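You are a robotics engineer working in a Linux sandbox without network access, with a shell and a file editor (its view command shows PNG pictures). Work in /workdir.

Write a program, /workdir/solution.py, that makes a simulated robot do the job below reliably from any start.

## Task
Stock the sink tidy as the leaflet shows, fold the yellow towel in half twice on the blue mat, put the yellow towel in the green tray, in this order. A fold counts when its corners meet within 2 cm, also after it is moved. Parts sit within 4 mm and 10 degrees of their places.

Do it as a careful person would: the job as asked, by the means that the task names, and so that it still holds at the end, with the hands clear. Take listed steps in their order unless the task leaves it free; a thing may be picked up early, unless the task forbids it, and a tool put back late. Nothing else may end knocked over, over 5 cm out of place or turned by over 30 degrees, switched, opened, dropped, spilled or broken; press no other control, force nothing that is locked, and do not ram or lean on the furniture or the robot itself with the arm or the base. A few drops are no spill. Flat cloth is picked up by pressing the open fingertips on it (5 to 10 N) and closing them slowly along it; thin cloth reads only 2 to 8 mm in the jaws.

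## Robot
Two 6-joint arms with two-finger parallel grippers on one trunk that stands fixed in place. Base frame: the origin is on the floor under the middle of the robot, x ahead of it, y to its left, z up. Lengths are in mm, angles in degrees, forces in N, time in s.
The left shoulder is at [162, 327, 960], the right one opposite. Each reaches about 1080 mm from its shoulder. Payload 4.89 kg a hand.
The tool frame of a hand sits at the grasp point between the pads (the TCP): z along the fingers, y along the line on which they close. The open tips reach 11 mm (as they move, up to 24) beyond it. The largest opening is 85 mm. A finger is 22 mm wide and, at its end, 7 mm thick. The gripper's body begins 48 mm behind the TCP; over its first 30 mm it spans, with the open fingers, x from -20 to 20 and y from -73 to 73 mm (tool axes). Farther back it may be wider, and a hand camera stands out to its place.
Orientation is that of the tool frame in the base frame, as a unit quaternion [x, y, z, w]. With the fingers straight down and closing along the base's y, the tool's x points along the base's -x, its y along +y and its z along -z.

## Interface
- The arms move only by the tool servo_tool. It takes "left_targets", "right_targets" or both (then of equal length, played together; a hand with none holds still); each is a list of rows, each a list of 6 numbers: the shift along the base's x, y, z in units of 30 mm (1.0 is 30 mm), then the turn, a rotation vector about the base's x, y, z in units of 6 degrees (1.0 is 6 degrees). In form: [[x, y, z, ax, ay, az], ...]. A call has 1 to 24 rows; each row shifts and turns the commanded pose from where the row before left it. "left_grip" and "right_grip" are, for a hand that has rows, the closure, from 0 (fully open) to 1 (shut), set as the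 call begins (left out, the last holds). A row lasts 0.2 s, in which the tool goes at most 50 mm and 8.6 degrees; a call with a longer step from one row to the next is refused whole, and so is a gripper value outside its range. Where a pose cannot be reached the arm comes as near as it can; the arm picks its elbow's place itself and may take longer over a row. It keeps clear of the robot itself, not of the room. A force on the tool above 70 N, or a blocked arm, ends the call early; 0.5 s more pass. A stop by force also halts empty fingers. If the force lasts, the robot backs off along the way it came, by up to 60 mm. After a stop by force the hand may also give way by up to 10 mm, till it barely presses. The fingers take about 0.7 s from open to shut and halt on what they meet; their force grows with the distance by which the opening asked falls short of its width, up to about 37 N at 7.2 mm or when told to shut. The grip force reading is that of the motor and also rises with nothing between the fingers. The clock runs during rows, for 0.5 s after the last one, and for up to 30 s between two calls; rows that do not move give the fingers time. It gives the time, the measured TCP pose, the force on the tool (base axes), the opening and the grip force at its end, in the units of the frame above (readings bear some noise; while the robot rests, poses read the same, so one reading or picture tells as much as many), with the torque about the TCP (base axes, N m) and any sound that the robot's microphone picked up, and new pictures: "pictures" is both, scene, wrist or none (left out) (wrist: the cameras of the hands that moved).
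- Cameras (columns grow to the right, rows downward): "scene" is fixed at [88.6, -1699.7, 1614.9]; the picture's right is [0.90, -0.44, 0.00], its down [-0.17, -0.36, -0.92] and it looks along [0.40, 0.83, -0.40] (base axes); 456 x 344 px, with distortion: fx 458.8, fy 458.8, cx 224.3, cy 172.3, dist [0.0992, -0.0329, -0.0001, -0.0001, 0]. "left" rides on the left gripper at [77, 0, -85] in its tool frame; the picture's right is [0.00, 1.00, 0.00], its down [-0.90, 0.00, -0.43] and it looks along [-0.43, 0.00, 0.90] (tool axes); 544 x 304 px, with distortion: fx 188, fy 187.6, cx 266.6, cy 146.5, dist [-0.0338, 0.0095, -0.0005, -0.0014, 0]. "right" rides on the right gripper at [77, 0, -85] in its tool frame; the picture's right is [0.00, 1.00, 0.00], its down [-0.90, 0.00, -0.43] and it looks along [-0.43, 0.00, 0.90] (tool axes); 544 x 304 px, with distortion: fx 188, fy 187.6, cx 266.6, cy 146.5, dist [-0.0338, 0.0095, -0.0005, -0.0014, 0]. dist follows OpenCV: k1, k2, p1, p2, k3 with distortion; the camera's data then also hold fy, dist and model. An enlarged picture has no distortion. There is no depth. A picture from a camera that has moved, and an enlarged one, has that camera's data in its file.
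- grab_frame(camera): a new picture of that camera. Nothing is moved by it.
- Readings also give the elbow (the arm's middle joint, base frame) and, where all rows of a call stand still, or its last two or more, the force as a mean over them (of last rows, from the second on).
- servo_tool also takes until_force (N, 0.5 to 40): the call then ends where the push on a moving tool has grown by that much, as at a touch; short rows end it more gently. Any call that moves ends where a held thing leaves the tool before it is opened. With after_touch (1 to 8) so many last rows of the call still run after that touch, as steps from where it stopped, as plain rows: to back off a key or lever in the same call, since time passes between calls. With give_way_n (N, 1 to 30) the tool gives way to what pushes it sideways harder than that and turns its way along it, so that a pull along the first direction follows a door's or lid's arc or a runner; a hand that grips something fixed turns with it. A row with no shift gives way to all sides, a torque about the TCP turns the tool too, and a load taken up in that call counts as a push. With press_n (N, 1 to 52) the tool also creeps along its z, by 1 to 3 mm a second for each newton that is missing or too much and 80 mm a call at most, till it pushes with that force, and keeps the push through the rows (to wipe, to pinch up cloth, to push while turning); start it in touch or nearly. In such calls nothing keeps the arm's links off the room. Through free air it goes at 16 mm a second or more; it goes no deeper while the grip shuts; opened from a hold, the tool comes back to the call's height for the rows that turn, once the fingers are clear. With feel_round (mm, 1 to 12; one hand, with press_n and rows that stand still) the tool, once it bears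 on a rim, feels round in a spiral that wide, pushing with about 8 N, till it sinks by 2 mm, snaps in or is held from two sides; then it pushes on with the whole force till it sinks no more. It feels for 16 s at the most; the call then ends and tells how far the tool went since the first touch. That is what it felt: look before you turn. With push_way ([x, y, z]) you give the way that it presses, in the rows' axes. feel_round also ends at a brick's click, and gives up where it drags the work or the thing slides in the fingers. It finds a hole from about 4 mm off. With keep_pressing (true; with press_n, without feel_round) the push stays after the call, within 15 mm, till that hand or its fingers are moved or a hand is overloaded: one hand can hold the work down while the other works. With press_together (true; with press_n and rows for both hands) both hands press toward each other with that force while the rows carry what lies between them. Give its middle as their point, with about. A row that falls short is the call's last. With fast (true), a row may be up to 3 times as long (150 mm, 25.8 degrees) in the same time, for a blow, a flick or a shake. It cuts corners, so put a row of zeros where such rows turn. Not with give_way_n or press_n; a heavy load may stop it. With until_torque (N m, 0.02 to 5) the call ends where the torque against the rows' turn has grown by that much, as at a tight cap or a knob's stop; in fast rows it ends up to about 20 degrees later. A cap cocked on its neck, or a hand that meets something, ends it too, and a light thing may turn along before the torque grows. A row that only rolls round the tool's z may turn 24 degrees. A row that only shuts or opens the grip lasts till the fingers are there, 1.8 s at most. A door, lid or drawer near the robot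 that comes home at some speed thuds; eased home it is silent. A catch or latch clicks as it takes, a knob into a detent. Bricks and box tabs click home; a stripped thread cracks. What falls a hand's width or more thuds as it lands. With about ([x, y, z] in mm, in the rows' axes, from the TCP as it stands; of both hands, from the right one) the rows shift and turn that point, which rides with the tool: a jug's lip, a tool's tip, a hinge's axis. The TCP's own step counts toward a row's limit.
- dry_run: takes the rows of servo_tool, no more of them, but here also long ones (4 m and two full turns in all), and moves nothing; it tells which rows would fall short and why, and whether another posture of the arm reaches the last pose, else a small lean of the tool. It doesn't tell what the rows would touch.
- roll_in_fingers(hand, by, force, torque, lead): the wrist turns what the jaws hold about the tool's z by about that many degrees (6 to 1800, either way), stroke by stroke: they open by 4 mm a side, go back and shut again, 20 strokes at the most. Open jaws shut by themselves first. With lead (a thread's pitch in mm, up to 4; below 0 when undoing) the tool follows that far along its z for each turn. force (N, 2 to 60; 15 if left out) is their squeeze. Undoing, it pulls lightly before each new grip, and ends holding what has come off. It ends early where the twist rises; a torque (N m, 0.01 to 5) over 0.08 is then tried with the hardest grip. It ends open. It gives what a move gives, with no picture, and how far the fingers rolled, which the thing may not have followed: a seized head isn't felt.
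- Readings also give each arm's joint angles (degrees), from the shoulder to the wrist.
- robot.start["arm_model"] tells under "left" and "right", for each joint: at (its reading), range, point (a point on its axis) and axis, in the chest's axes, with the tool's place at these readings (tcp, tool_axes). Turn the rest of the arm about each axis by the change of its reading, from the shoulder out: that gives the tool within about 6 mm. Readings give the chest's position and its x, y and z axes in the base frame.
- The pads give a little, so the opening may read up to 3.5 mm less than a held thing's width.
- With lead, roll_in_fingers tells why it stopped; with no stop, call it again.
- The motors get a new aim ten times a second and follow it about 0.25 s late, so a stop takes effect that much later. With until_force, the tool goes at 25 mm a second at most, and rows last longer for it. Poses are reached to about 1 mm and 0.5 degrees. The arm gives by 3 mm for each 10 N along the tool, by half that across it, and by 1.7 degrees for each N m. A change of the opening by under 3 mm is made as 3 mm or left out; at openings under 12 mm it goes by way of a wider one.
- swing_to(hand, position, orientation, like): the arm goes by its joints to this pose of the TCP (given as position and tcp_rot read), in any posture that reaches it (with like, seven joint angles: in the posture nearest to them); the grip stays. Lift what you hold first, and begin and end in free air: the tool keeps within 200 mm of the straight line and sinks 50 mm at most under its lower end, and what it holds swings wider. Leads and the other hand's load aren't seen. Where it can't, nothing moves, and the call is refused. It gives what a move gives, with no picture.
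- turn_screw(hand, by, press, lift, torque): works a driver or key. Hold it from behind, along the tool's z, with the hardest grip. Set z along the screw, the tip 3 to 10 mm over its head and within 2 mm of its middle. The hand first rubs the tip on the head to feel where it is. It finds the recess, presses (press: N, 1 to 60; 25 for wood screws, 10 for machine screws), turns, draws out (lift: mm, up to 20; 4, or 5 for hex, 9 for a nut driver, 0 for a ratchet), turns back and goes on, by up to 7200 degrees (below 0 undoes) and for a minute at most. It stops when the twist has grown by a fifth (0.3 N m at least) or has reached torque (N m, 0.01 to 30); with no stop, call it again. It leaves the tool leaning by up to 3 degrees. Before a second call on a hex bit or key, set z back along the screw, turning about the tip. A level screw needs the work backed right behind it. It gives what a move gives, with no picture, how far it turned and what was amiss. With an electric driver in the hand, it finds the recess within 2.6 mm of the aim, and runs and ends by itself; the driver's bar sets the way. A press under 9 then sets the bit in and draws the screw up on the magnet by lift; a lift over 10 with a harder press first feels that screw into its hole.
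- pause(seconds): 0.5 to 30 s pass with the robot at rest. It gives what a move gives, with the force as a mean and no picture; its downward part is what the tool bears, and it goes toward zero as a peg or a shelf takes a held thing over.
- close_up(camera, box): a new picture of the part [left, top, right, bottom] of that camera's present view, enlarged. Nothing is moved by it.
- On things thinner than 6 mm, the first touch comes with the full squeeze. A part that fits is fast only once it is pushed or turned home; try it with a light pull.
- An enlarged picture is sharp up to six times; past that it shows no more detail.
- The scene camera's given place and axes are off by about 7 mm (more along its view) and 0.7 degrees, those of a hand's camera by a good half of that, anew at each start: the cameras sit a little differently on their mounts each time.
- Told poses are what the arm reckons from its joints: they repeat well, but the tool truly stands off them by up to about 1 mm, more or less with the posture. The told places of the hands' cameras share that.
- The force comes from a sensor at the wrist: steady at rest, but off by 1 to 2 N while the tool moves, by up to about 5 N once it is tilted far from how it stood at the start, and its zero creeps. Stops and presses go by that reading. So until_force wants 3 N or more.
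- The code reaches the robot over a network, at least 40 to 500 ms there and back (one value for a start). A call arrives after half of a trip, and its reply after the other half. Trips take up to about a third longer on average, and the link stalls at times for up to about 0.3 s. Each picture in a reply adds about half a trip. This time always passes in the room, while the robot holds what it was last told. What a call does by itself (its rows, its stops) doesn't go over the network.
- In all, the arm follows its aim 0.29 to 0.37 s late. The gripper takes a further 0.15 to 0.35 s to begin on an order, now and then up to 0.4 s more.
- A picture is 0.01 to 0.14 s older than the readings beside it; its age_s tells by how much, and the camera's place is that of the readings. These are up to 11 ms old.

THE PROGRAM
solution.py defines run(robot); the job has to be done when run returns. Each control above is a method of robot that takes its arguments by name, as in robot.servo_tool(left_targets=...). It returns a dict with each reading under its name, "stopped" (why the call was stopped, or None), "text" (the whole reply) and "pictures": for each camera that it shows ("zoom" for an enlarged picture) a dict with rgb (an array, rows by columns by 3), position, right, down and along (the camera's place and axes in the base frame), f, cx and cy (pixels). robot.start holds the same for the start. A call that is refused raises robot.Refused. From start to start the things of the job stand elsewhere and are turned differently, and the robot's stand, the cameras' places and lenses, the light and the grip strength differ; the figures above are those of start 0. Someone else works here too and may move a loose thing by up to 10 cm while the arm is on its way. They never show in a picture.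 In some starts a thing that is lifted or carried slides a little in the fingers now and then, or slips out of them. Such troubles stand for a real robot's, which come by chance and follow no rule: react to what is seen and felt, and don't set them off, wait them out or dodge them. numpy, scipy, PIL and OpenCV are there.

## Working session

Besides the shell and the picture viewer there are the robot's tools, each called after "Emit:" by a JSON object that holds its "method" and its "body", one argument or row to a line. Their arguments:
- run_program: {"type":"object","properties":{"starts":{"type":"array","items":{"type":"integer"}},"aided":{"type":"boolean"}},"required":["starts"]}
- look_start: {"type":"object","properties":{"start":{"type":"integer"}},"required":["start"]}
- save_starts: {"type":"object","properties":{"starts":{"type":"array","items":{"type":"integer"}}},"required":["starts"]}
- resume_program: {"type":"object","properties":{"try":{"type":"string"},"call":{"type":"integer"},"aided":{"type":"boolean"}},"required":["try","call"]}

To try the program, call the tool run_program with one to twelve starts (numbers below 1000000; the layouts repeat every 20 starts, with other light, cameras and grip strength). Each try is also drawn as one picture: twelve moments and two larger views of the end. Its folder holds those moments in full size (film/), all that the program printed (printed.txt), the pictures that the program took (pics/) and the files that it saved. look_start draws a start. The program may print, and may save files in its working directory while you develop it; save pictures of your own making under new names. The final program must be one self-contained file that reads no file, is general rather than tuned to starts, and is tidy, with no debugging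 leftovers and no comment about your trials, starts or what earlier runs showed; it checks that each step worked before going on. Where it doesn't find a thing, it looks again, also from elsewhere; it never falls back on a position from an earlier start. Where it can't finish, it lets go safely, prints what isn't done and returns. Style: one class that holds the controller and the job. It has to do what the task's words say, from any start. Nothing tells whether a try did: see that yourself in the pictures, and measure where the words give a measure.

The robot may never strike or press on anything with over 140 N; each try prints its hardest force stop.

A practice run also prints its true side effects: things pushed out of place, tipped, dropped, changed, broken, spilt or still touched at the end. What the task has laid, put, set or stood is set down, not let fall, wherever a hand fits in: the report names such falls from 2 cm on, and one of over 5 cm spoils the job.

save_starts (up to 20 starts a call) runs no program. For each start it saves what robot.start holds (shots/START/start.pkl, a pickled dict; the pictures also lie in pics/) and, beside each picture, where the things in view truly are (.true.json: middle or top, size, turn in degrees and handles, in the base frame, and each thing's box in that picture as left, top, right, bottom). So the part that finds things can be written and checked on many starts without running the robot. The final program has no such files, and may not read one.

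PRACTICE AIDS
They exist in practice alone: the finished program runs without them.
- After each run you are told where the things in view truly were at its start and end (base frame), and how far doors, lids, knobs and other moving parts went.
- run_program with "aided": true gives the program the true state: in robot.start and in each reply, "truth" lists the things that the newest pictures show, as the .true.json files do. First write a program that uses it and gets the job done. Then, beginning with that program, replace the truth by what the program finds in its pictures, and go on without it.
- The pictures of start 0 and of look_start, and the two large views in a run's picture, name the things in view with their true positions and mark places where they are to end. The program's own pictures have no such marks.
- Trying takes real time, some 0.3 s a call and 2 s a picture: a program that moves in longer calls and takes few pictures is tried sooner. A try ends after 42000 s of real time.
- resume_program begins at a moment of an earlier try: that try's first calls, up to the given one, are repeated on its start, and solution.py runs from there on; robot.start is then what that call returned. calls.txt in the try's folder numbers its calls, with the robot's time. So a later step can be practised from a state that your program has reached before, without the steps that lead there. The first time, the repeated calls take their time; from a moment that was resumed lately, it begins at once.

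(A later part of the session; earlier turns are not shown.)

```bash
cd /workdir && sed -n 330,640p src/cloth.py
```

```text
        if not corners:
            raise Trouble("no corner of the towel was seen")
        best = corners[0][1]
        tips = [tip for tip in self.tips_of(self.find_outline(near, middle, 280, True), 30)
                if np.linalg.norm(tip[0] - best[:2]) > 100 and tip[2] > 40 and self.distance(np.r_[tip[0], 0]) > 40]
        other = self.options(far, self.pose(best, TABLE, self.corner_grip(far, best, final)[far][2]))[0][0]
        second = self.straddle(near, tips[0], other) if tips else None
        if second is None:
            raise Trouble("no second tip")
        self.take_first(far, best, final)
        self.jaws([near], 0)

        def abreast(depth, span, height):
            return {far: self.over(depth, -span / 2, height, final), near: self.over(depth, span / 2, height, second)}

        lifted = {hand: self.where(hand) + [0, 0, 70, 0, 0, 0] for hand in HANDS}
        turning = {hand: (q + abreast(220, 225, 270)[hand][0]) / 2 for hand, q in lifted.items()}
        apart = turning[far][:2] - turning[near][:2]
        for hand, sign in ((far, 1), (near, -1)):
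            turning[hand][:2] += sign * (200 * self.unit(apart) - apart) / 2
        self.follow([*({hand: (q, None) for hand, q in poses.items()} for poses in (lifted, turning)), abreast(220, 225, 270),
                     abreast(DEPTH, 242, 420)], step=36, rest=1)
        span = self.stretch(near, 60 * self.aside)
        if not 246 < span < 300:
            raise Trouble("not the short edge")
        self.lay_forward({hand: q for hand, (q, _) in abreast(DEPTH, np.sqrt((span - 6) ** 2 - sag ** 2), 0).items()}, {near: sag})

    @staticmethod
    def square_corner(rim, way, side):
        """Where those edges of an outline meet that face `way` and `side`, and how far it strays from a square
        corner there."""
        axes = np.array([way, side])
        rim = rim @ axes.T
        tip = rim[np.argmax(rim.sum(1))]
        runs = [rim[(np.abs(tip[1 - k] - rim[:, 1 - k] - 33) < 19) & (rim[:, k] > tip[k] - 28), k] for k in (0, 1)]
        if min(map(len, runs)) < 12:
            return np.linalg.solve(axes, tip), np.inf
        corner = np.array([np.median(run) for run in runs])
        return np.linalg.solve(axes, corner), max(np.linalg.norm(corner - tip), *(np.ptp(np.percentile(run, [10, 90])) for run in runs))

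    def find_end(self, hand, near, way, side, reach):
        """The towel's corner within reach of a spot, as square_corner gives it, or None."""
        rim = self.find_outline(hand, near, reach + 60)
        corner, flaw = self.square_corner(rim, way, side) if len(rim) else (near, np.inf)
        return (corner, flaw) if flaw < np.inf and np.linalg.norm(corner - near) < reach + 5 else None

    def sight_ends(self, ends, way, reach=40):
        """Has each hand's camera find its end {hand: point} of an edge that faces `way`, as find_end does."""
        middle, _, out = self.facing(ends, way)
        return {hand: self.find_end(hand, point, out, self.unit(point - middle), reach) for hand, point in ends.items()}

    def facing(self, ends, way):
        """The middle of an edge, its length, and the way that it faces."""
        across = self.left_of(self.unit(ends["left"] - ends["right"]))
        return sum(ends.values()) / 2, np.linalg.norm(ends["left"] - ends["right"]), across * np.sign(across @ way)

    def find_quad(self, hand, middle, slant=0.0):
        """Sights the lying towel from above. Returns its outline, its corners, keyed by (1 for the back or -1,
        1 for the left or -1), and their flaws."""
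        self.look_over(hand, middle, 260)
        rim = self.find_outline(hand, middle, 240)
        if len(rim) < 200:
            raise Trouble("the towel is not where it was")
        back = self.heading(self.near_turn(cv2.minAreaRect(rim.astype(np.float32))[2], self.bearing(self.back) + slant, 90))
        seen = {(i, j): self.square_corner(rim, i * back, j * self.left_of(back)) for i in (1, -1) for j in (1, -1)}
        return rim, *({key: corner[k] for key, corner in seen.items()} for k in (0, 1))

    def by_hand(self, left, right):
        """The ends of an edge, the left one first, given to the hands."""
        return dict(zip(HANDS, (left, right) if self.aside @ [-1, 1] > 0 else (right, left)))

    def edge(self, depth, slant=0.0):
        """The ends of a short edge across the lane."""
        half = WIDTH / 2 * self.heading(self.bearing(self.aside) + slant)
        return self.by_hand(self.spot(depth) + half, self.spot(depth) - half)

    def take_edge(self, ends, way, width=0):
        """Pinches the towel's edge that faces `way` near its ends. Returns a function that gives the hands' poses on
        the mat at another, opposite edge, so wide, and the way that this one faces."""
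        def grips(yaws):
            middle, _, out = self.facing(ends, way)
            return {hand: (point + 5 * out + 18 * self.unit(middle - point), -out,
                           self.near_turn(self.bearing(out) + 90, yaws[hand], 180)) for hand, point in ends.items()}

        def place(target):
            goal, _, faces = self.facing(target, -out)
            turn = self.near_turn(self.bearing(-faces) - self.bearing(out), 0)
            sides = {hand: (q[:2] - middle) @ self.left_of(out) for hand, q in now.items()}
            return {hand: self.pose(goal + self.left_of(-faces) * (sides[hand] + np.sign(sides[hand]) * slack / 2), TABLE, q[3] + turn,
                                    self.heading(q[3] + turn) * (q[4:] @ self.heading(q[3]))) for hand, q in now.items()}, faces

        for _ in range(3):
            yaws = self.hover(grips(dict.fromkeys(HANDS, 0)), HEM, flip=True)
            ends = {hand: end[0] if end else ends[hand] for hand, end in self.sight_ends(ends, way).items()}
            if self.pinch(grips(yaws), HEM):
                (middle, length, out), now = self.facing(ends, way), {hand: self.where(hand) for hand in HANDS}
                slack = np.clip(width - length, 1, 10)
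                self.glide({hand: np.r_[q[:2], TABLE, q[3:]] for hand, q in now.items()}, -out, [(5, 50)], step=24)
                return place
            self.let_go(HANDS, way=way)
        raise Trouble("the towel's edge was not gripped at both ends")

    def release(self, poses, way, height=13):
        """Lets go of a held edge, and strokes its curl out along `way` as far as these poses."""
        self.jaws(poses, 28)
        self.must(self.follow([{hand: (q + [*way * ahead, up, 0, 0, 0], None) for hand, q in poses.items()}
                               for ahead, up in ((-4, height), (6, 50), (6, 90))], step=15))

    def land(self, poses, way, inset):
        """Brings the held edge down on the one that faces `way`, and lets go."""
        self.glide(poses, way, [(-inset - 8, 27), (-inset, 13)], step=16, rest=1)
        self.release(poses, way)

    def draw_up(self, poses, way):
        """Hangs the held towel down before the table, and draws it up over the edge till its lower end lies flat
        at these poses."""
        brink = np.mean([self.depth(q) for q in poses.values()]) - BRINK
        clear = max(self.depth(q) for q in poses.values()) + 70
        self.glide(poses, way, [(clear - 150, 260), (clear - 50, 375), (clear, 380)], step=36, rest=3)
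        self.glide(poses, way, [(clear, 290), (clear - 60, 275), (brink - 135, 235), (brink - 220, 160), (brink - 268, 70),
                                (-DRAW, 45)], step=30)

    def shove(self, hand, point, shift):
        """Slides the folded towel: the shut fingers glide on the mat and push at a point of its closed edge."""
        way = self.unit(shift)
        start = self.fit({hand: (self.pose(point - 17 * way, TABLE + 2, self.bearing(way) + 90), self.left_of(way))}, 0, True)[hand]
        start[2] += 11 * np.sin(np.radians(np.hypot(*start[4:])))
        end = start + [*shift, 0, 0, 0, 0]
        self.travel(hand, start + [0, 0, 40, 0, 0, 0], 0, TABLE + 70)
        self.must(self.move({hand: [start + [0, 0, 12, 0, 0, 0], start]}, step=16))
        self.must(self.move({hand: [start, start, end + [*(10 * way), 0, 0, 0, 0]]}, step=8, rest=1, press_n=4, push_way=[0, 0, -1]))
        self.must(self.move({hand: [end + [0, 0, 5, 0, 0, 0], end + [0, 0, 70, 0, 0, 0]]}, step=24))

    def jut_out(self, hand, middle, side, enough):
        """Slides the folded towel by its back edge till its front corner on that side juts out far enough over the
        table's edge. Returns its corners."""
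        slant = SLANT
        for _ in range(5):
            rim, corners, _ = self.find_quad(hand, middle, slant)
            lack = self.depth(corners[-1, side]) - BRINK + JUT
            if lack < JUT - enough:
                return corners
            room = {j: self.distance(np.c_[np.linspace(corners[-1, j], corners[1, j], 9), np.zeros(9)]).min() for j in (1, -1)}
            way = np.clip((min(room[side], 46) - min(room[-side], 40)) / 100 - 0.04, -0.15, 0.15) * side * self.aside - self.back
            middle, edge = sum(corners.values()) / 4, self.unit(corners[1, -side] - corners[1, side])
            slant = self.near_turn(self.bearing(edge) - self.bearing(self.aside), 0, 180)
            lever = 22 - 1.5 * side * slant
            along = np.linalg.solve(np.c_[edge, way], middle + lever * side * self.aside - corners[1, side])[0]
            point = rim[np.argmin(np.linalg.norm(rim - corners[1, side] - max(along, 24) * edge, axis=1))]
            self.shove(hand, point, (1.05 * lack + 5) * way)
            middle -= lack / 2 * self.back
        raise Trouble("the towel could not be slid to the table's edge")

    def scoop_pose(self, corner, inward, yaw):
        """The pose at which the lower of the open fingers lies under a corner that juts out over the table's edge."""
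        (cos, sin), oblique = self.heading(52), abs(inward @ self.aside)
        point = corner + 20 * inward
        point += self.back * min(14 * oblique ** 4, BRINK - 5 - 11 * oblique - self.depth(point))
        return self.pose(point + inward * (28 * cos + 5.6 * sin), TABLE - 1 + 28 * sin - 5.6 * cos, yaw, 52 * inward)

    def scoop(self, hand, goal):
        """Takes all layers of a jutting corner by their faces: the lower finger comes up under it, and the jaws
        shut. Returns the spot of the lying cloth that the fingertips hold."""
        inward = self.unit(goal[4:])
        away = -36 * inward - 8 * self.back
        self.travel(hand, goal + [*away, 50, 0, 0, 0], 56, TABLE + 70)
        self.must(self.move({hand: [goal + [*away, -10, 0, 0, 0], goal + [*away, -28, 0, 0, 0], goal + [0, 0, -28, 0, 0, 0]]}, step=14))
        self.must(self.move({hand: [goal]}, step=10, rest=1))
        self.jaws([hand], 0, rows=3)
        if not self.holds([hand], 1.0):
            raise Trouble("the towel's corner was not gripped")
        return goal[:2] - 2 * inward

    def flatten(self):
        """Lays the towel out anew, from one end and then from the other, till its back edge lies flat and free.
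        Returns that edge's ends."""
        for _ in range(3):
            _, corners, flaws = self.find_quad("right", self.spot(170))
            ends = self.by_hand(corners[1, 1], corners[1, -1])
            if abs(self.facing(ends, self.back)[1] - WIDTH) < 13 and max(flaws[1, 1], flaws[1, -1]) < 14:
                return ends
            poses, way = self.take_edge(ends, self.back)(self.edge(28))
            self.draw_up(poses, way)
            self.glide(poses, way, [(-270, 70), (-190, 24)], step=36)
            self.let_go(HANDS, way=-way)
            corners = self.find_quad("right", self.spot(170))[1]
            self.lay_forward(self.take_edge(self.by_hand(corners[-1, 1], corners[-1, -1]), way, WIDTH)(self.edge(DEPTH))[0])
        raise Trouble("the towel does not lie flat")

    def fold_once(self, ends):
        """Hangs the towel from the ends of its back edge, draws it up till its lower end lies at the front, aslant
        and with the left corner jutting out, and turns the held edge over onto that."""
        place = self.take_edge(ends, self.back, WIDTH)
        depth, half = BRINK - JUT + WIDTH / 2 * self.heading(SLANT)[1], WIDTH / 2
        self.find_lane([(0, -half, 0), (0, half + 19, 0), (200, half + 19, 0), (200, half, 0), (DRAW + 10, half, 45),
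                        (DRAW + 10, -half, 45), (200, -half, 0)], depth, SLANT)
        tail, more = self.edge(depth, SLANT), -np.inf
        outer, inner = sorted(HANDS, key=lambda hand: self.depth(tail[hand]))
        poses, way = place(tail)
        arch, extra = [(-300, 115), (-232, 165), (-150, 105), (-75, 55)], 0
        for _ in range(6):
            if more < 0:
                self.draw_up({hand: q - [*way * extra, 0, 0, 0, 0] for hand, q in poses.items()}, way)
            else:
                self.glide(poses, way, [*arch[-2::-1], (-DRAW - extra, 45)], step=26)
            self.glide(poses, way, arch, step=26, rest=1)
            seen = self.sight_ends(tail, way, 45)
            off = {hand: np.array([way, self.left_of(way)]) @ (end[0] - tail[hand]) for hand, end in seen.items() if end and end[1] < 16}
            more = off[inner][0] if inner in off else -1
            if inner in off and abs(more) < 7:
                shift = more * way + (off[inner][1] + 3) * self.left_of(way)
                return self.land(*place({hand: end + shift for hand, end in tail.items()}), HEM[1] - 8)
            extra += more if inner in off else 0
        raise Trouble("the towel's lower half did not lie flat")

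    def fold_twice(self):
        """Turns one half of the doubled towel over onto the other: one hand scoops up the open corner, and the
        other pinches the closed one."""
        kind = CREASE
        front = "right" if self.back[1] > 0.5 else "left"
        rear = OTHER[front]
        corners = self.jut_out(rear, self.spot(60, 20), 1, 18)
        held, far = ({front: corners[-1, j], rear: corners[1, j]} for j in (1, -1))
        way = self.facing(held, -self.aside)[2]
        along = self.unit(held[rear] - held[front])
        yaws = {hand: self.near_turn(self.bearing(way) + 90, self.azimuth(hand, held[hand]), 180) for hand in HANDS}
        self.park(rear)
        for skew in (0, 10, 20, 30):
            goal = self.scoop_pose(held[front], self.heading(self.bearing(way) + skew), yaws[front] + skew)
            balls, radii, _ = self.arm(front, goal - [*(36 * way), 28, 0, 0, 0], 56)
            if (self.distance(balls) - radii).min() > 5:
                break
        spots, yaws[front] = {front: self.scoop(front, goal)}, goal[3]
        for _ in range(3):
            yaw = self.hover({rear: (held[rear] - 4 * way - 20 * along, way, yaws[rear])}, kind, flip=True)[rear]
            held[rear] = (self.find_end(rear, held[rear], -way, along, 30) or [held[rear]])[0]
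            if self.pinch({rear: (held[rear] - 4 * way - 20 * along, way, yaw)}, kind):
                break
            self.let_go([rear], way=-way)
        else:
            raise Trouble("the towel's closed corner was not gripped")
        spots[rear], yaws[rear] = held[rear] + (kind[1] - 8) * way - 20 * along, yaw
        offsets = {hand: np.array([way, along]) @ (spots[hand] - held[hand]) for hand in HANDS}

        def over(ends, share, height):
            """The hands' poses at a share of their way to the mirror images of their spots at these ends."""
            edge = self.unit(ends[rear] - ends[front])
            out = self.facing(ends, way)[2]
            turn = self.near_turn(self.bearing(out) - self.bearing(way), 0)
            return {hand: self.pose(spots[hand] + share * (ends[hand] + offsets[hand] @ [-out, edge] - spots[hand]), TABLE + height,
                                    yaws[hand] + share * (turn - 2 * skew * (hand == front))) for hand in HANDS}

        self.must(self.follow([{hand: (q, None) for hand, q in over(far, share, height).items()}
                               for share, height in ((0.06, 40), (0.27, 74), (0.57, 83), (0.8, 57))], step=22, rest=1))
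        inset = kind[1] - 8
        self.land({hand: q + [*way * inset, 0, 0, 0, 0] for hand, q in over(far, 1, 0).items()}, way, inset)

    def plan_carry(self, hand, side):
        """The bearing of the folded towel's diagonal in the tray, and the place of its open corner."""
        middle, angle = self.blocks["green tray"][:2]
        plans = []
        for turn, skew, shift in itertools.product((0, 180), (0, -8, 8), (0, -12, 12)):
            diagonal = self.near_turn(angle, self.bearing(self.back), 180) - 36.5 * side + turn + skew
            poses = [self.pose(middle + self.heading(diagonal) * (ahead + shift), TABLE + z, self.near_turn(diagonal - 90, 0, 180))
                     for ahead, z in ((130, 225), (-80, 45))]
            cost = sum(self.options(hand, q)[1][0] for q in poses) + turn / 12 + 2 * abs(skew) + abs(shift)
            plans.append((cost, diagonal, tuple(middle + self.heading(diagonal) * (shift - 122))))
        _, diagonal, end = min(plans)
        return diagonal, np.array(end)

    def put_in_tray(self):
        """Scoops up the four corners together and lays the hanging towel into the green tray."""
        hand, side = "right", -1
        self.find_tray(hand)
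        diagonal, end = self.plan_carry(hand, side)
        corners = self.jut_out(hand, self.spot(90, -50), side, 27)
        corner = corners[-1, side]
        inward = self.unit(corners[1, -side] - corner)
        turn = self.near_turn(diagonal - self.bearing(inward), 0)
        yaw = self.near_turn(self.bearing(inward) - 90, self.azimuth(hand, corner) - turn / 2, 180)
        spot = self.scoop(hand, self.scoop_pose(corner, inward, yaw))
        inset = (spot - corner) @ inward
        self.glide({hand: self.pose(spot, TABLE, yaw)}, inward, [(14, 70), (45, 150), (90, 240)], step=26)
        self.blocks["green tray"] = (*self.blocks["green tray"][:3], FOOT)
        way = -self.heading(diagonal)
        self.lay({hand: self.pose(end - inset * way, FOOT + 6, yaw + turn)}, way, 245 - inset)
        self.release({hand: self.pose(end - 22 * way, FOOT, yaw + turn)}, way, 18)
        self.find_quad(hand, self.blocks["green tray"][0])

    def fold_towel(self):
        self.find_lane([(0, -WIDTH / 2, 0), (0, WIDTH / 2 + 12, 0), (DEPTH, WIDTH / 2 + 12, 0), (DEPTH, -WIDTH / 2, 0)])
        self.spread_out()
        self.fold_once(self.flatten())
        self.fold_twice()
        self.put_in_tray()
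```

```bash
cd /workdir && cat solution.py dev5.py dev6.py dev7.py tmp/ed.py tmp/cs.sh tmp/sb.py
```

```text
import sys; sys.path.insert(0,'/workdir')
from dev6 import *
class Job(CLog,Motion,Sight,Tidy,Cloth): pass
def run(robot):
    j=Job(); j.setup(robot)
    j.survey()
    try: j.stock_tidy()
    except Exception as e:
        j.say('FAIL',repr(e)[:80],traceback.format_exc()[-900:]); print('FAIL',repr(e)[:90]); j.park('left')
    try: j.fold_towel()
    except Exception as e:
        j.say('FAIL',repr(e)[:80],traceback.format_exc()[-900:]); print('FAIL',repr(e)[:90])
    j.peek('end')
"""logging harness: uses truth only for printing"""
import sys; sys.path[:0]=['/workdir','/workdir/src']
from tidy import *
import pickle,traceback
I=lambda a: np.round(a).astype(int).tolist()
R1=lambda a: np.round(a,1).tolist()
NM=dict(zip(PARTS,('small dish soap bottle','wooden palm brush','black sink stopper','blue scouring block','pink soap bar')))
class Spy:
    def __init__(s,robot,job): s.r=robot; s.job=job; s.start=robot.start; s.Refused=robot.Refused
    def __getattr__(s,k):
        def f(**a):
            r=getattr(s.r,k)(**a); s.job.calls+=1
            for t in r.get('truth') or []: s.job.T[t['name']]=t
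            if r.get('truth') is not None and r.get('pictures'): s.job.truth=r['truth']
            if k=='servo_tool' and (r['stopped'] or 'feel_round' in a or 'sound' in r['text'] or 'reach' in r['text']):
                s.job.say('   !',r['t'],(r['stopped'] or '')[:70],[l[:200] for l in r['text'].split('\n') if not l.startswith(('left_','right_','t:','chest','left joints','right joints','stopped'))][:4])
            return r
        return f
class Log:
    def setup(s,robot):
        s.calls=0; s.T={}; s.k=0; s.truth=None; s.log=open('log.txt','w'); s.robot=Spy(robot,s); s.state=dict(robot.start); s.blocks={}; s.parts={}; s.mounts={h:(np.zeros(4),-1) for h in HANDS}; s.gains={}
    def say(s,*a): print(*a,file=s.log,flush=True)
    def look(s,hand,points=None,raw=False):
        p=super().look(hand,points,raw); s.k+=1; who=sys._getframe(1).f_code.co_name
        f=sys._getframe(1)
        while who in('close_look','look_down','find_outline','find_tip','sight_ends','find_end','lies_at','<dictcomp>'): f=f.f_back; who=f.f_code.co_name
        name=f'{s.k:03d}_{who}{hand[0]}'; p['name']=name
        pickle.dump({'pic':p,'state':{k:v for k,v in s.state.items() if k not in('pictures','arm_model')},'truth':s.truth,'me':{k:v for k,v in vars(s).items() if k in('back','aside','origin','blocks','tidy','parts','lane','gains','mounts')}},open(name+'.pkl','wb'))
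        s.say(' pic',name,'call',s.calls); return p
    def move(s,ways,step=46,gap=None,**k):
        P=s.spread(ways,step); n=len(next(iter(P.values()))); g=gap if gap is not None else 30
        w=[(h[0],I([x.min() for x in s.room(h,P[h],g)])) for h in P]; ap=s.apart(*[P[h] if h in P else np.repeat(s.where(h)[None],n,0) for h in HANDS],g).min()
        r=super().move(ways,step,gap,**k); e=R1([np.linalg.norm((s.where(h)-ways[h][-1])[:3]) for h in ways])
        s.say('  mv',sys._getframe(1).f_code.co_name,s.state['t'],{h[0]:I(ways[h][-1]) for h in ways},w,'ap',round(ap),'err',e,'gap',[s.state[h+'_finger_gap'] for h in HANDS],(r or '')[:40])
        return r
    def err(s,name,place,add=0):
        t=s.T.get(name)
        if t is None or place is None: return place if place is None else I(place)
        d=place[:2]-t['centre'][:2]; a=s.heading(s.T['white sink tidy']['yaw']+90) if 'white sink tidy' in s.T else np.array([1,0])
        return R1([d@a,d@[-a[1],a[0]],(place[2]-t['yaw']-90+90)%180-90])
    def find_part(s,picture,name,near,reach,foot=FOOT):
        r=super().find_part(picture,name,near,reach,foot); s.say('   part',name,s.err(NM[name],r),'merit',round(float(s.merit),2)); return r
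    def find_tidy(s,*a):
        r=super().find_tidy(*a); s.say('   tidy',s.err('white sink tidy',r),'score',round(float(s.ct),2)); return r
    def see_socket(s,name,picture):
        try: super().see_socket(name,picture)
        finally:
            t=s.T.get('white sink tidy'); a=s.heading(t['yaw']+90); d=s.socket(name)[:2]-t['centre'][:2]
            s.say('   socket',name,R1([d@a-PARTS[name][5],d@[-a[1],a[0]],(s.tidy[2]-t['yaw'])%180-90]),round(float(s.ct),2))
    def survey(s):
        super().survey(); s.say('survey back',np.round(s.back,3),'origin',I(s.origin),{k:(I(v[0]),round(v[1]),I(v[2])) for k,v in s.blocks.items() if isinstance(k,str)},'')
    def take(s,name,hand):
        r=super().take(name,hand); s.say('TOOK',name,r,s.state[hand+'_finger_gap'],s.state[hand+'_grasp_force']); return r
    def jaws(s,hands,gap,rows=1):
        super().jaws(hands,gap,rows); s.say('  jaws',gap,[(s.state[h+'_finger_gap'],s.state[h+'_grasp_force']) for h in hands])
    def bias(s):
        s.nb=getattr(s,'nb',0)+1; b=3*s.heading(s.nb*100); s.say('BIAS',R1(b)); return np.r_[b,0,0,0,0]
    def seated(s,name,hand):
        r=super().seated(name,hand); t=s.T.get(NM[name]); w=s.T.get('white sink tidy')
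        if t and w:
            a=s.heading(w['yaw']+90); d=np.array(t['centre'][:2])-w['centre'][:2]; s.say('SEATED',name,r,R1([d@a-PARTS[name][5],d@[-a[1],a[0]]]),t['foot_top_z'],t['tilt'],'t',s.state['t'])
        return r
    def snap(s,*a):
        r=super().snap(*a); s.ct=r[1]; return r
    def calibrate(s,hand):
        super().calibrate(hand); s.say('   mount',hand,R1(s.mounts[hand][0]),round(float(s.mounts[hand][1]),2),round(float(s.ct),2))
"""cloth logging harness: uses truth only for printing"""
from dev5 import *
from cloth import *
from devlib import index
class CLog(Log):
    C=None
    def wf(s,p):
        p=np.atleast_2d(p); d=p[:,:2]-s.spot(0); return np.c_[d@s.back,d@s.aside,p[:,2:3]-741]
    def corners(s):
        t=[t for t in s.truth or [] if t['name']=='yellow towel']
        if t: s.C=np.array(t[0]['own_corners']); s.op=t[0]['lies_open']; return s.C
    def peek(s,tag,p=None,half=230):
        if p is None: im=s.robot.grab_frame(camera='scene')['pictures']['scene']
        else:
            S=s.robot.start['pictures'].get('scene') or s.robot.grab_frame(camera='scene')['pictures']['scene']; u=s.project(S,np.array(p,float)); r=half*S['f']/np.linalg.norm(np.array(p)-S['position'])
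            b=np.clip([u[0]-r,u[1]-r,u[0]+r,u[1]+r],0,[455,343,455,343]); im=s.robot.close_up(camera='scene',box=[int(x) for x in b])['pictures']['zoom']
        s.k+=1; cv2.imwrite(f'{s.k:03d}_{tag}.png',im['rgb'][:,:,::-1]); c=s.corners()
        if c is not None: s.say('PEEK',tag,I(s.wf(c)),s.op)
        return c
    def intool(s,h,c):
        q=s.where(h); return I(s.rotation(q).inv().apply(c-q[:3]))
    def find_corners(s,p,m,half):
        r=super().find_corners(p,m,half); c=s.corners(); o=[]
        for sc,pl in r[:3]:
            if c is None: o.append((round(float(sc),2),)); continue
            d=np.linalg.norm(c[:,:2]-pl[:2],axis=1); i=d.argmin(); o.append((round(float(sc),2),f'c{i}',round(d[i]),int(c[i,2]-741),I(pl[2:]-s.bearing(s.back))))
        s.say('CORN',sys._getframe(1).f_code.co_name,o,'c2',c is not None and I(s.wf(c[2])[0])); return r
    def servo(s,**o):
        r=super().servo(**o)
        if 'press_n' in o:
            L=sys._getframe(2).f_locals
            s.say('   press',r['t'],[R1([s.where(h)[2]-TABLE,s.where(h)[4:]@L['grips'][h][1],r[h+'_finger_gap'],r[h+'_ft_force'][2],L['imbalance'](h)]) for h in L['grips']] if 'imbalance' in L else '')
        return r
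    def pinch(s,grips,stages):
        r=super().pinch(grips,stages); s.say('PINCH',stages,{h[0]:(I(s.wf(s.where(h))[0]),I(s.where(h)[3:]),s.state[h+'_finger_gap']) for h in grips},'t',s.state['t'],'call',s.calls); return r
    def held(s,c,hands): return [(h[0],int(i),s.intool(h,c[i])) for h in hands for i in range(4) if np.linalg.norm(c[i]-s.where(h)[:3])<45]
    def glide(s,poses,way,path,**k):
        super().glide(poses,way,path,**k); who=sys._getframe(1).f_code.co_name
        if who=='lay_forward' and path==[(0,417)] or who=='lay':
            c=s.peek(who+('_hang' if path[-1][1]>100 else '_down'),[*s.spot(50),780] if len(poses)>1 else s.where(next(iter(poses)))[:3]-[0,0,60],300 if len(poses)>1 else 200); s.say('HELD',c is not None and s.held(c,poses),'t',s.state['t'],'call',s.calls)
    def find_end(s,hand,near,way,side,reach):
        r=super().find_end(hand,near,way,side,reach); c=s.corners(); f=sys._getframe(1)
        while f.f_code.co_name in('sight_ends','<dictcomp>'): f=f.f_back
        p=near if r is None else r[0]
        s.say('END',f.f_code.co_name,hand[0],r is not None and (I(s.wf(p)[0]),round(r[1])),c is not None and [(i,I(s.wf(c[i])[0]-[*s.wf(p)[0],0])) for i in range(4) if np.linalg.norm(c[i,:2]-p)<60 and c[i,2]<775]); return r

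    def find_tip(s,hand,near,way,reach=40,chord=22):
        r=super().find_tip(hand,near,way,reach,chord); c=s.corners(); who=sys._getframe(1).f_code.co_name; who=sys._getframe(2).f_code.co_name if who=='sight_ends' else who
        p=near if r is None else r[0]
        s.say('TIP',who,hand[0],r is not None and (I(s.wf(p)[0]),round(s.near_turn(r[1]-s.bearing(s.back),0)),round(r[2])),c is not None and [(i,I(s.wf(c[i])[0]-[*s.wf(p)[0],0])) for i in range(4) if np.linalg.norm(c[i,:2]-p)<60 and c[i,2]<785]); return r

    def stretch(s,hand,shift):
        f0=[s.state[h+'_ft_force'] for h in HANDS]; r=super().stretch(hand,shift); f1=[s.state[h+'_ft_force'] for h in HANDS]; c=s.peek('taut',(s.where('left')+s.where('right'))[:3]/2-[0,0,190])
        s.say('TAUT',round(r),R1((np.array(f1)-f0)[:,:2]@s.unit(shift)),c is not None and [(int(i),s.intool(h,c[i])) for h in HANDS for i in [np.linalg.norm(c-s.where(h)[:3],axis=1).argmin()]]); return r

    def find_outline(s,hand,middle,reach,whole=False):
        o=super().find_outline(hand,middle,reach,whole); c=s.corners(); who=sys._getframe(1).f_code.co_name
        if c is not None and who not in('find_tip','find_end'):
            D=lambda i,j: round(np.linalg.norm(c[i]-c[j]))
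            s.say('SHEET',who,I(s.wf(c)),s.op,'d12,d03',D(1,2),D(0,3),'spread',max(D(i,j) for i in range(4) for j in range(4)),'t',s.state['t'],'call',s.calls)
        return o
    def lies_at(s,hand,spot):
        r=super().lies_at(hand,spot); c=s.corners(); s.say('LIES',r,{h[0]:s.state[h+'_finger_gap'] for h in HANDS},c is not None and I(s.wf(c)),'t',s.state['t'],'call',s.calls); return r
    def find_tray(s,hand):
        b=s.blocks['green tray']; super().find_tray(hand); a=s.blocks['green tray']; t=s.T.get('linen tray')
        s.say('TRAY',[(I(x[0]-t['top'][:2]),round((x[1]-t['yaw'])%180-90,1),I(x[2])) for x in (b,a)] if t else (b,a))
    def shot(s,tag,h):
        rot,tcp=s.tool(h); z=Sight.look(s,h,rot.apply([(55,80,60),(55,-80,60),(-10,70,-15),(-10,-70,-15)])+tcp)
        s.k+=1; cv2.imwrite(f'{s.k:03d}_{tag}.png',z['rgb'][::-1,::-1,::-1]); c=s.corners()
        s.say('SHOT',tag,c is not None and I(s.wf(c)),c is not None and s.held(c,[h]),s.state[h+'_finger_gap'],I(s.wf(s.where(h))[0]),'t',s.state['t'],'call',s.calls)
    def scoop(s,hand,goal):
        try: return super().scoop(hand,goal)
        finally: s.shot('scoop',hand)
    def find_brink(s,p):
        o=s.spot(0); super().find_brink(p); s.say('BRINK',R1(o),R1(s.spot(0)),round(s.bearing(s.back),1),round(float(s.ct),2))
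    def find_quad(s,*a):
        r=super().find_quad(*a); s.say('QUAD',sys._getframe(1).f_code.co_name,[I([*s.wf(p)[0],min(r[2][k],99)]) for k,p in r[1].items()]); return r
    def find_lane(s,*c):
        super().find_lane(*c); s.say('LANE',I(s.spot(140)))
"""helpers for resumed cloth experiments"""
from dev6 import *
import glob,re,ast
class Res(CLog):
    def restore(s,robot,run,k=-1):
        s.setup(robot); D=pickle.load(open(sorted(glob.glob(f'/workdir/runs/{run}/[0-9]*.pkl'))[k],'rb')); vars(s).update(D['me'])
        for h,m in re.findall(r'mount (\w+) (\[.*?\])',open(f'/workdir/runs/{run}/log.txt').read()): s.mounts[h]=(np.array(ast.literal_eval(m)),0.5)
        if not hasattr(s,'lane'): s.lane=(np.array(ast.literal_eval(re.findall(r'LANE (.*)',open(f'/workdir/runs/{run}/log.txt').read())[0]))-s.origin)@s.aside
        s.wait(0.5); s.robot.start=dict(s.state,pictures={h:robot.grab_frame(camera=h)['pictures'][h] for h in HANDS})
    def zoom(s,tag,p,half=120,cam='scene'):
        if cam=='scene':
            if not hasattr(s,'scene'): s.scene=s.robot.grab_frame(camera='scene')['pictures']['scene']
            u=s.project(s.scene,np.array(p,float)); r=half*s.scene['f']/np.linalg.norm(np.array(p)-s.scene['position'])
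            z=s.robot.close_up(camera='scene',box=[int(u[0]-r),int(u[1]-r*.75),int(u[0]+r),int(u[1]+r*.75)])['pictures']['zoom']
        else: z=Sight.look(s,cam,s.ring(p[2],half)+[*p[:2],0])
        s.k+=1; cv2.imwrite(f'{s.k:03d}_{tag}.png',z['rgb'][:,:,::-1]); c=s.corners()
        if c is not None: s.say('ZOOM',tag,I(s.wf(c)),s.op,'t',s.state['t'],'call',s.calls); print(tag,I(s.wf(c)),s.state['t'],s.calls)
        return c
    def wait(s,t): s.state.update(s.robot.pause(seconds=t))
import re
class Ed:
    def __init__(e,f): e.f=f; e.s=open(f).read()
    def rep(e,a,b,n=1):
        assert e.s.count(a)==n,(e.s.count(a),a); e.s=e.s.replace(a,b); return e
    def method(e,name,new):
        m=re.search(r'    def '+name+r'\(.*?(?=\n    (?:def |@static)|\Z)',e.s,re.S); e.s=e.s[:m.start()]+new.strip('\n')+'\n'+e.s[m.end():]; return e
    def save(e): open(e.f,'w').write(e.s)
#!/bin/bash
# cs.sh RUN pattern
for d in /workdir/runs/$1_start*; do echo "== ${d##*start}"; grep -E "^($2)" $d/log.txt | sed 's/, /,/g' | cut -c1-${3:-200}; done
import re,glob,sys,numpy as np
R={}
for f in sum((glob.glob(f'/workdir/runs/{g}_start*/log.txt') for g in sys.argv[1:]),[]):
    last={}; done=set()
    for l in open(f):
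        m=re.match(r'\s+(part|socket) (\w+) (\[.*?\])',l)
        if m and m[1]=='part': last[m[2]]=eval(m[3])
        if m and m[1]=='socket' and m[2] not in done: done.add(m[2]); R.setdefault(m[2],[]).append(last[m[2]]+eval(m[3]))
np.set_printoptions(precision=2,suppress=True)
for k,v in R.items():
    v=np.array(v); v=v[np.abs(v[:,[0,1,3,4]]).max(1)<5]; d=v[:,3:]-v[:,:3]; print(k,len(v),'part',v[:,:2].mean(0),'socket',v[:,3:5].mean(0),'diff',d.mean(0),'sd',d.std(0))
```

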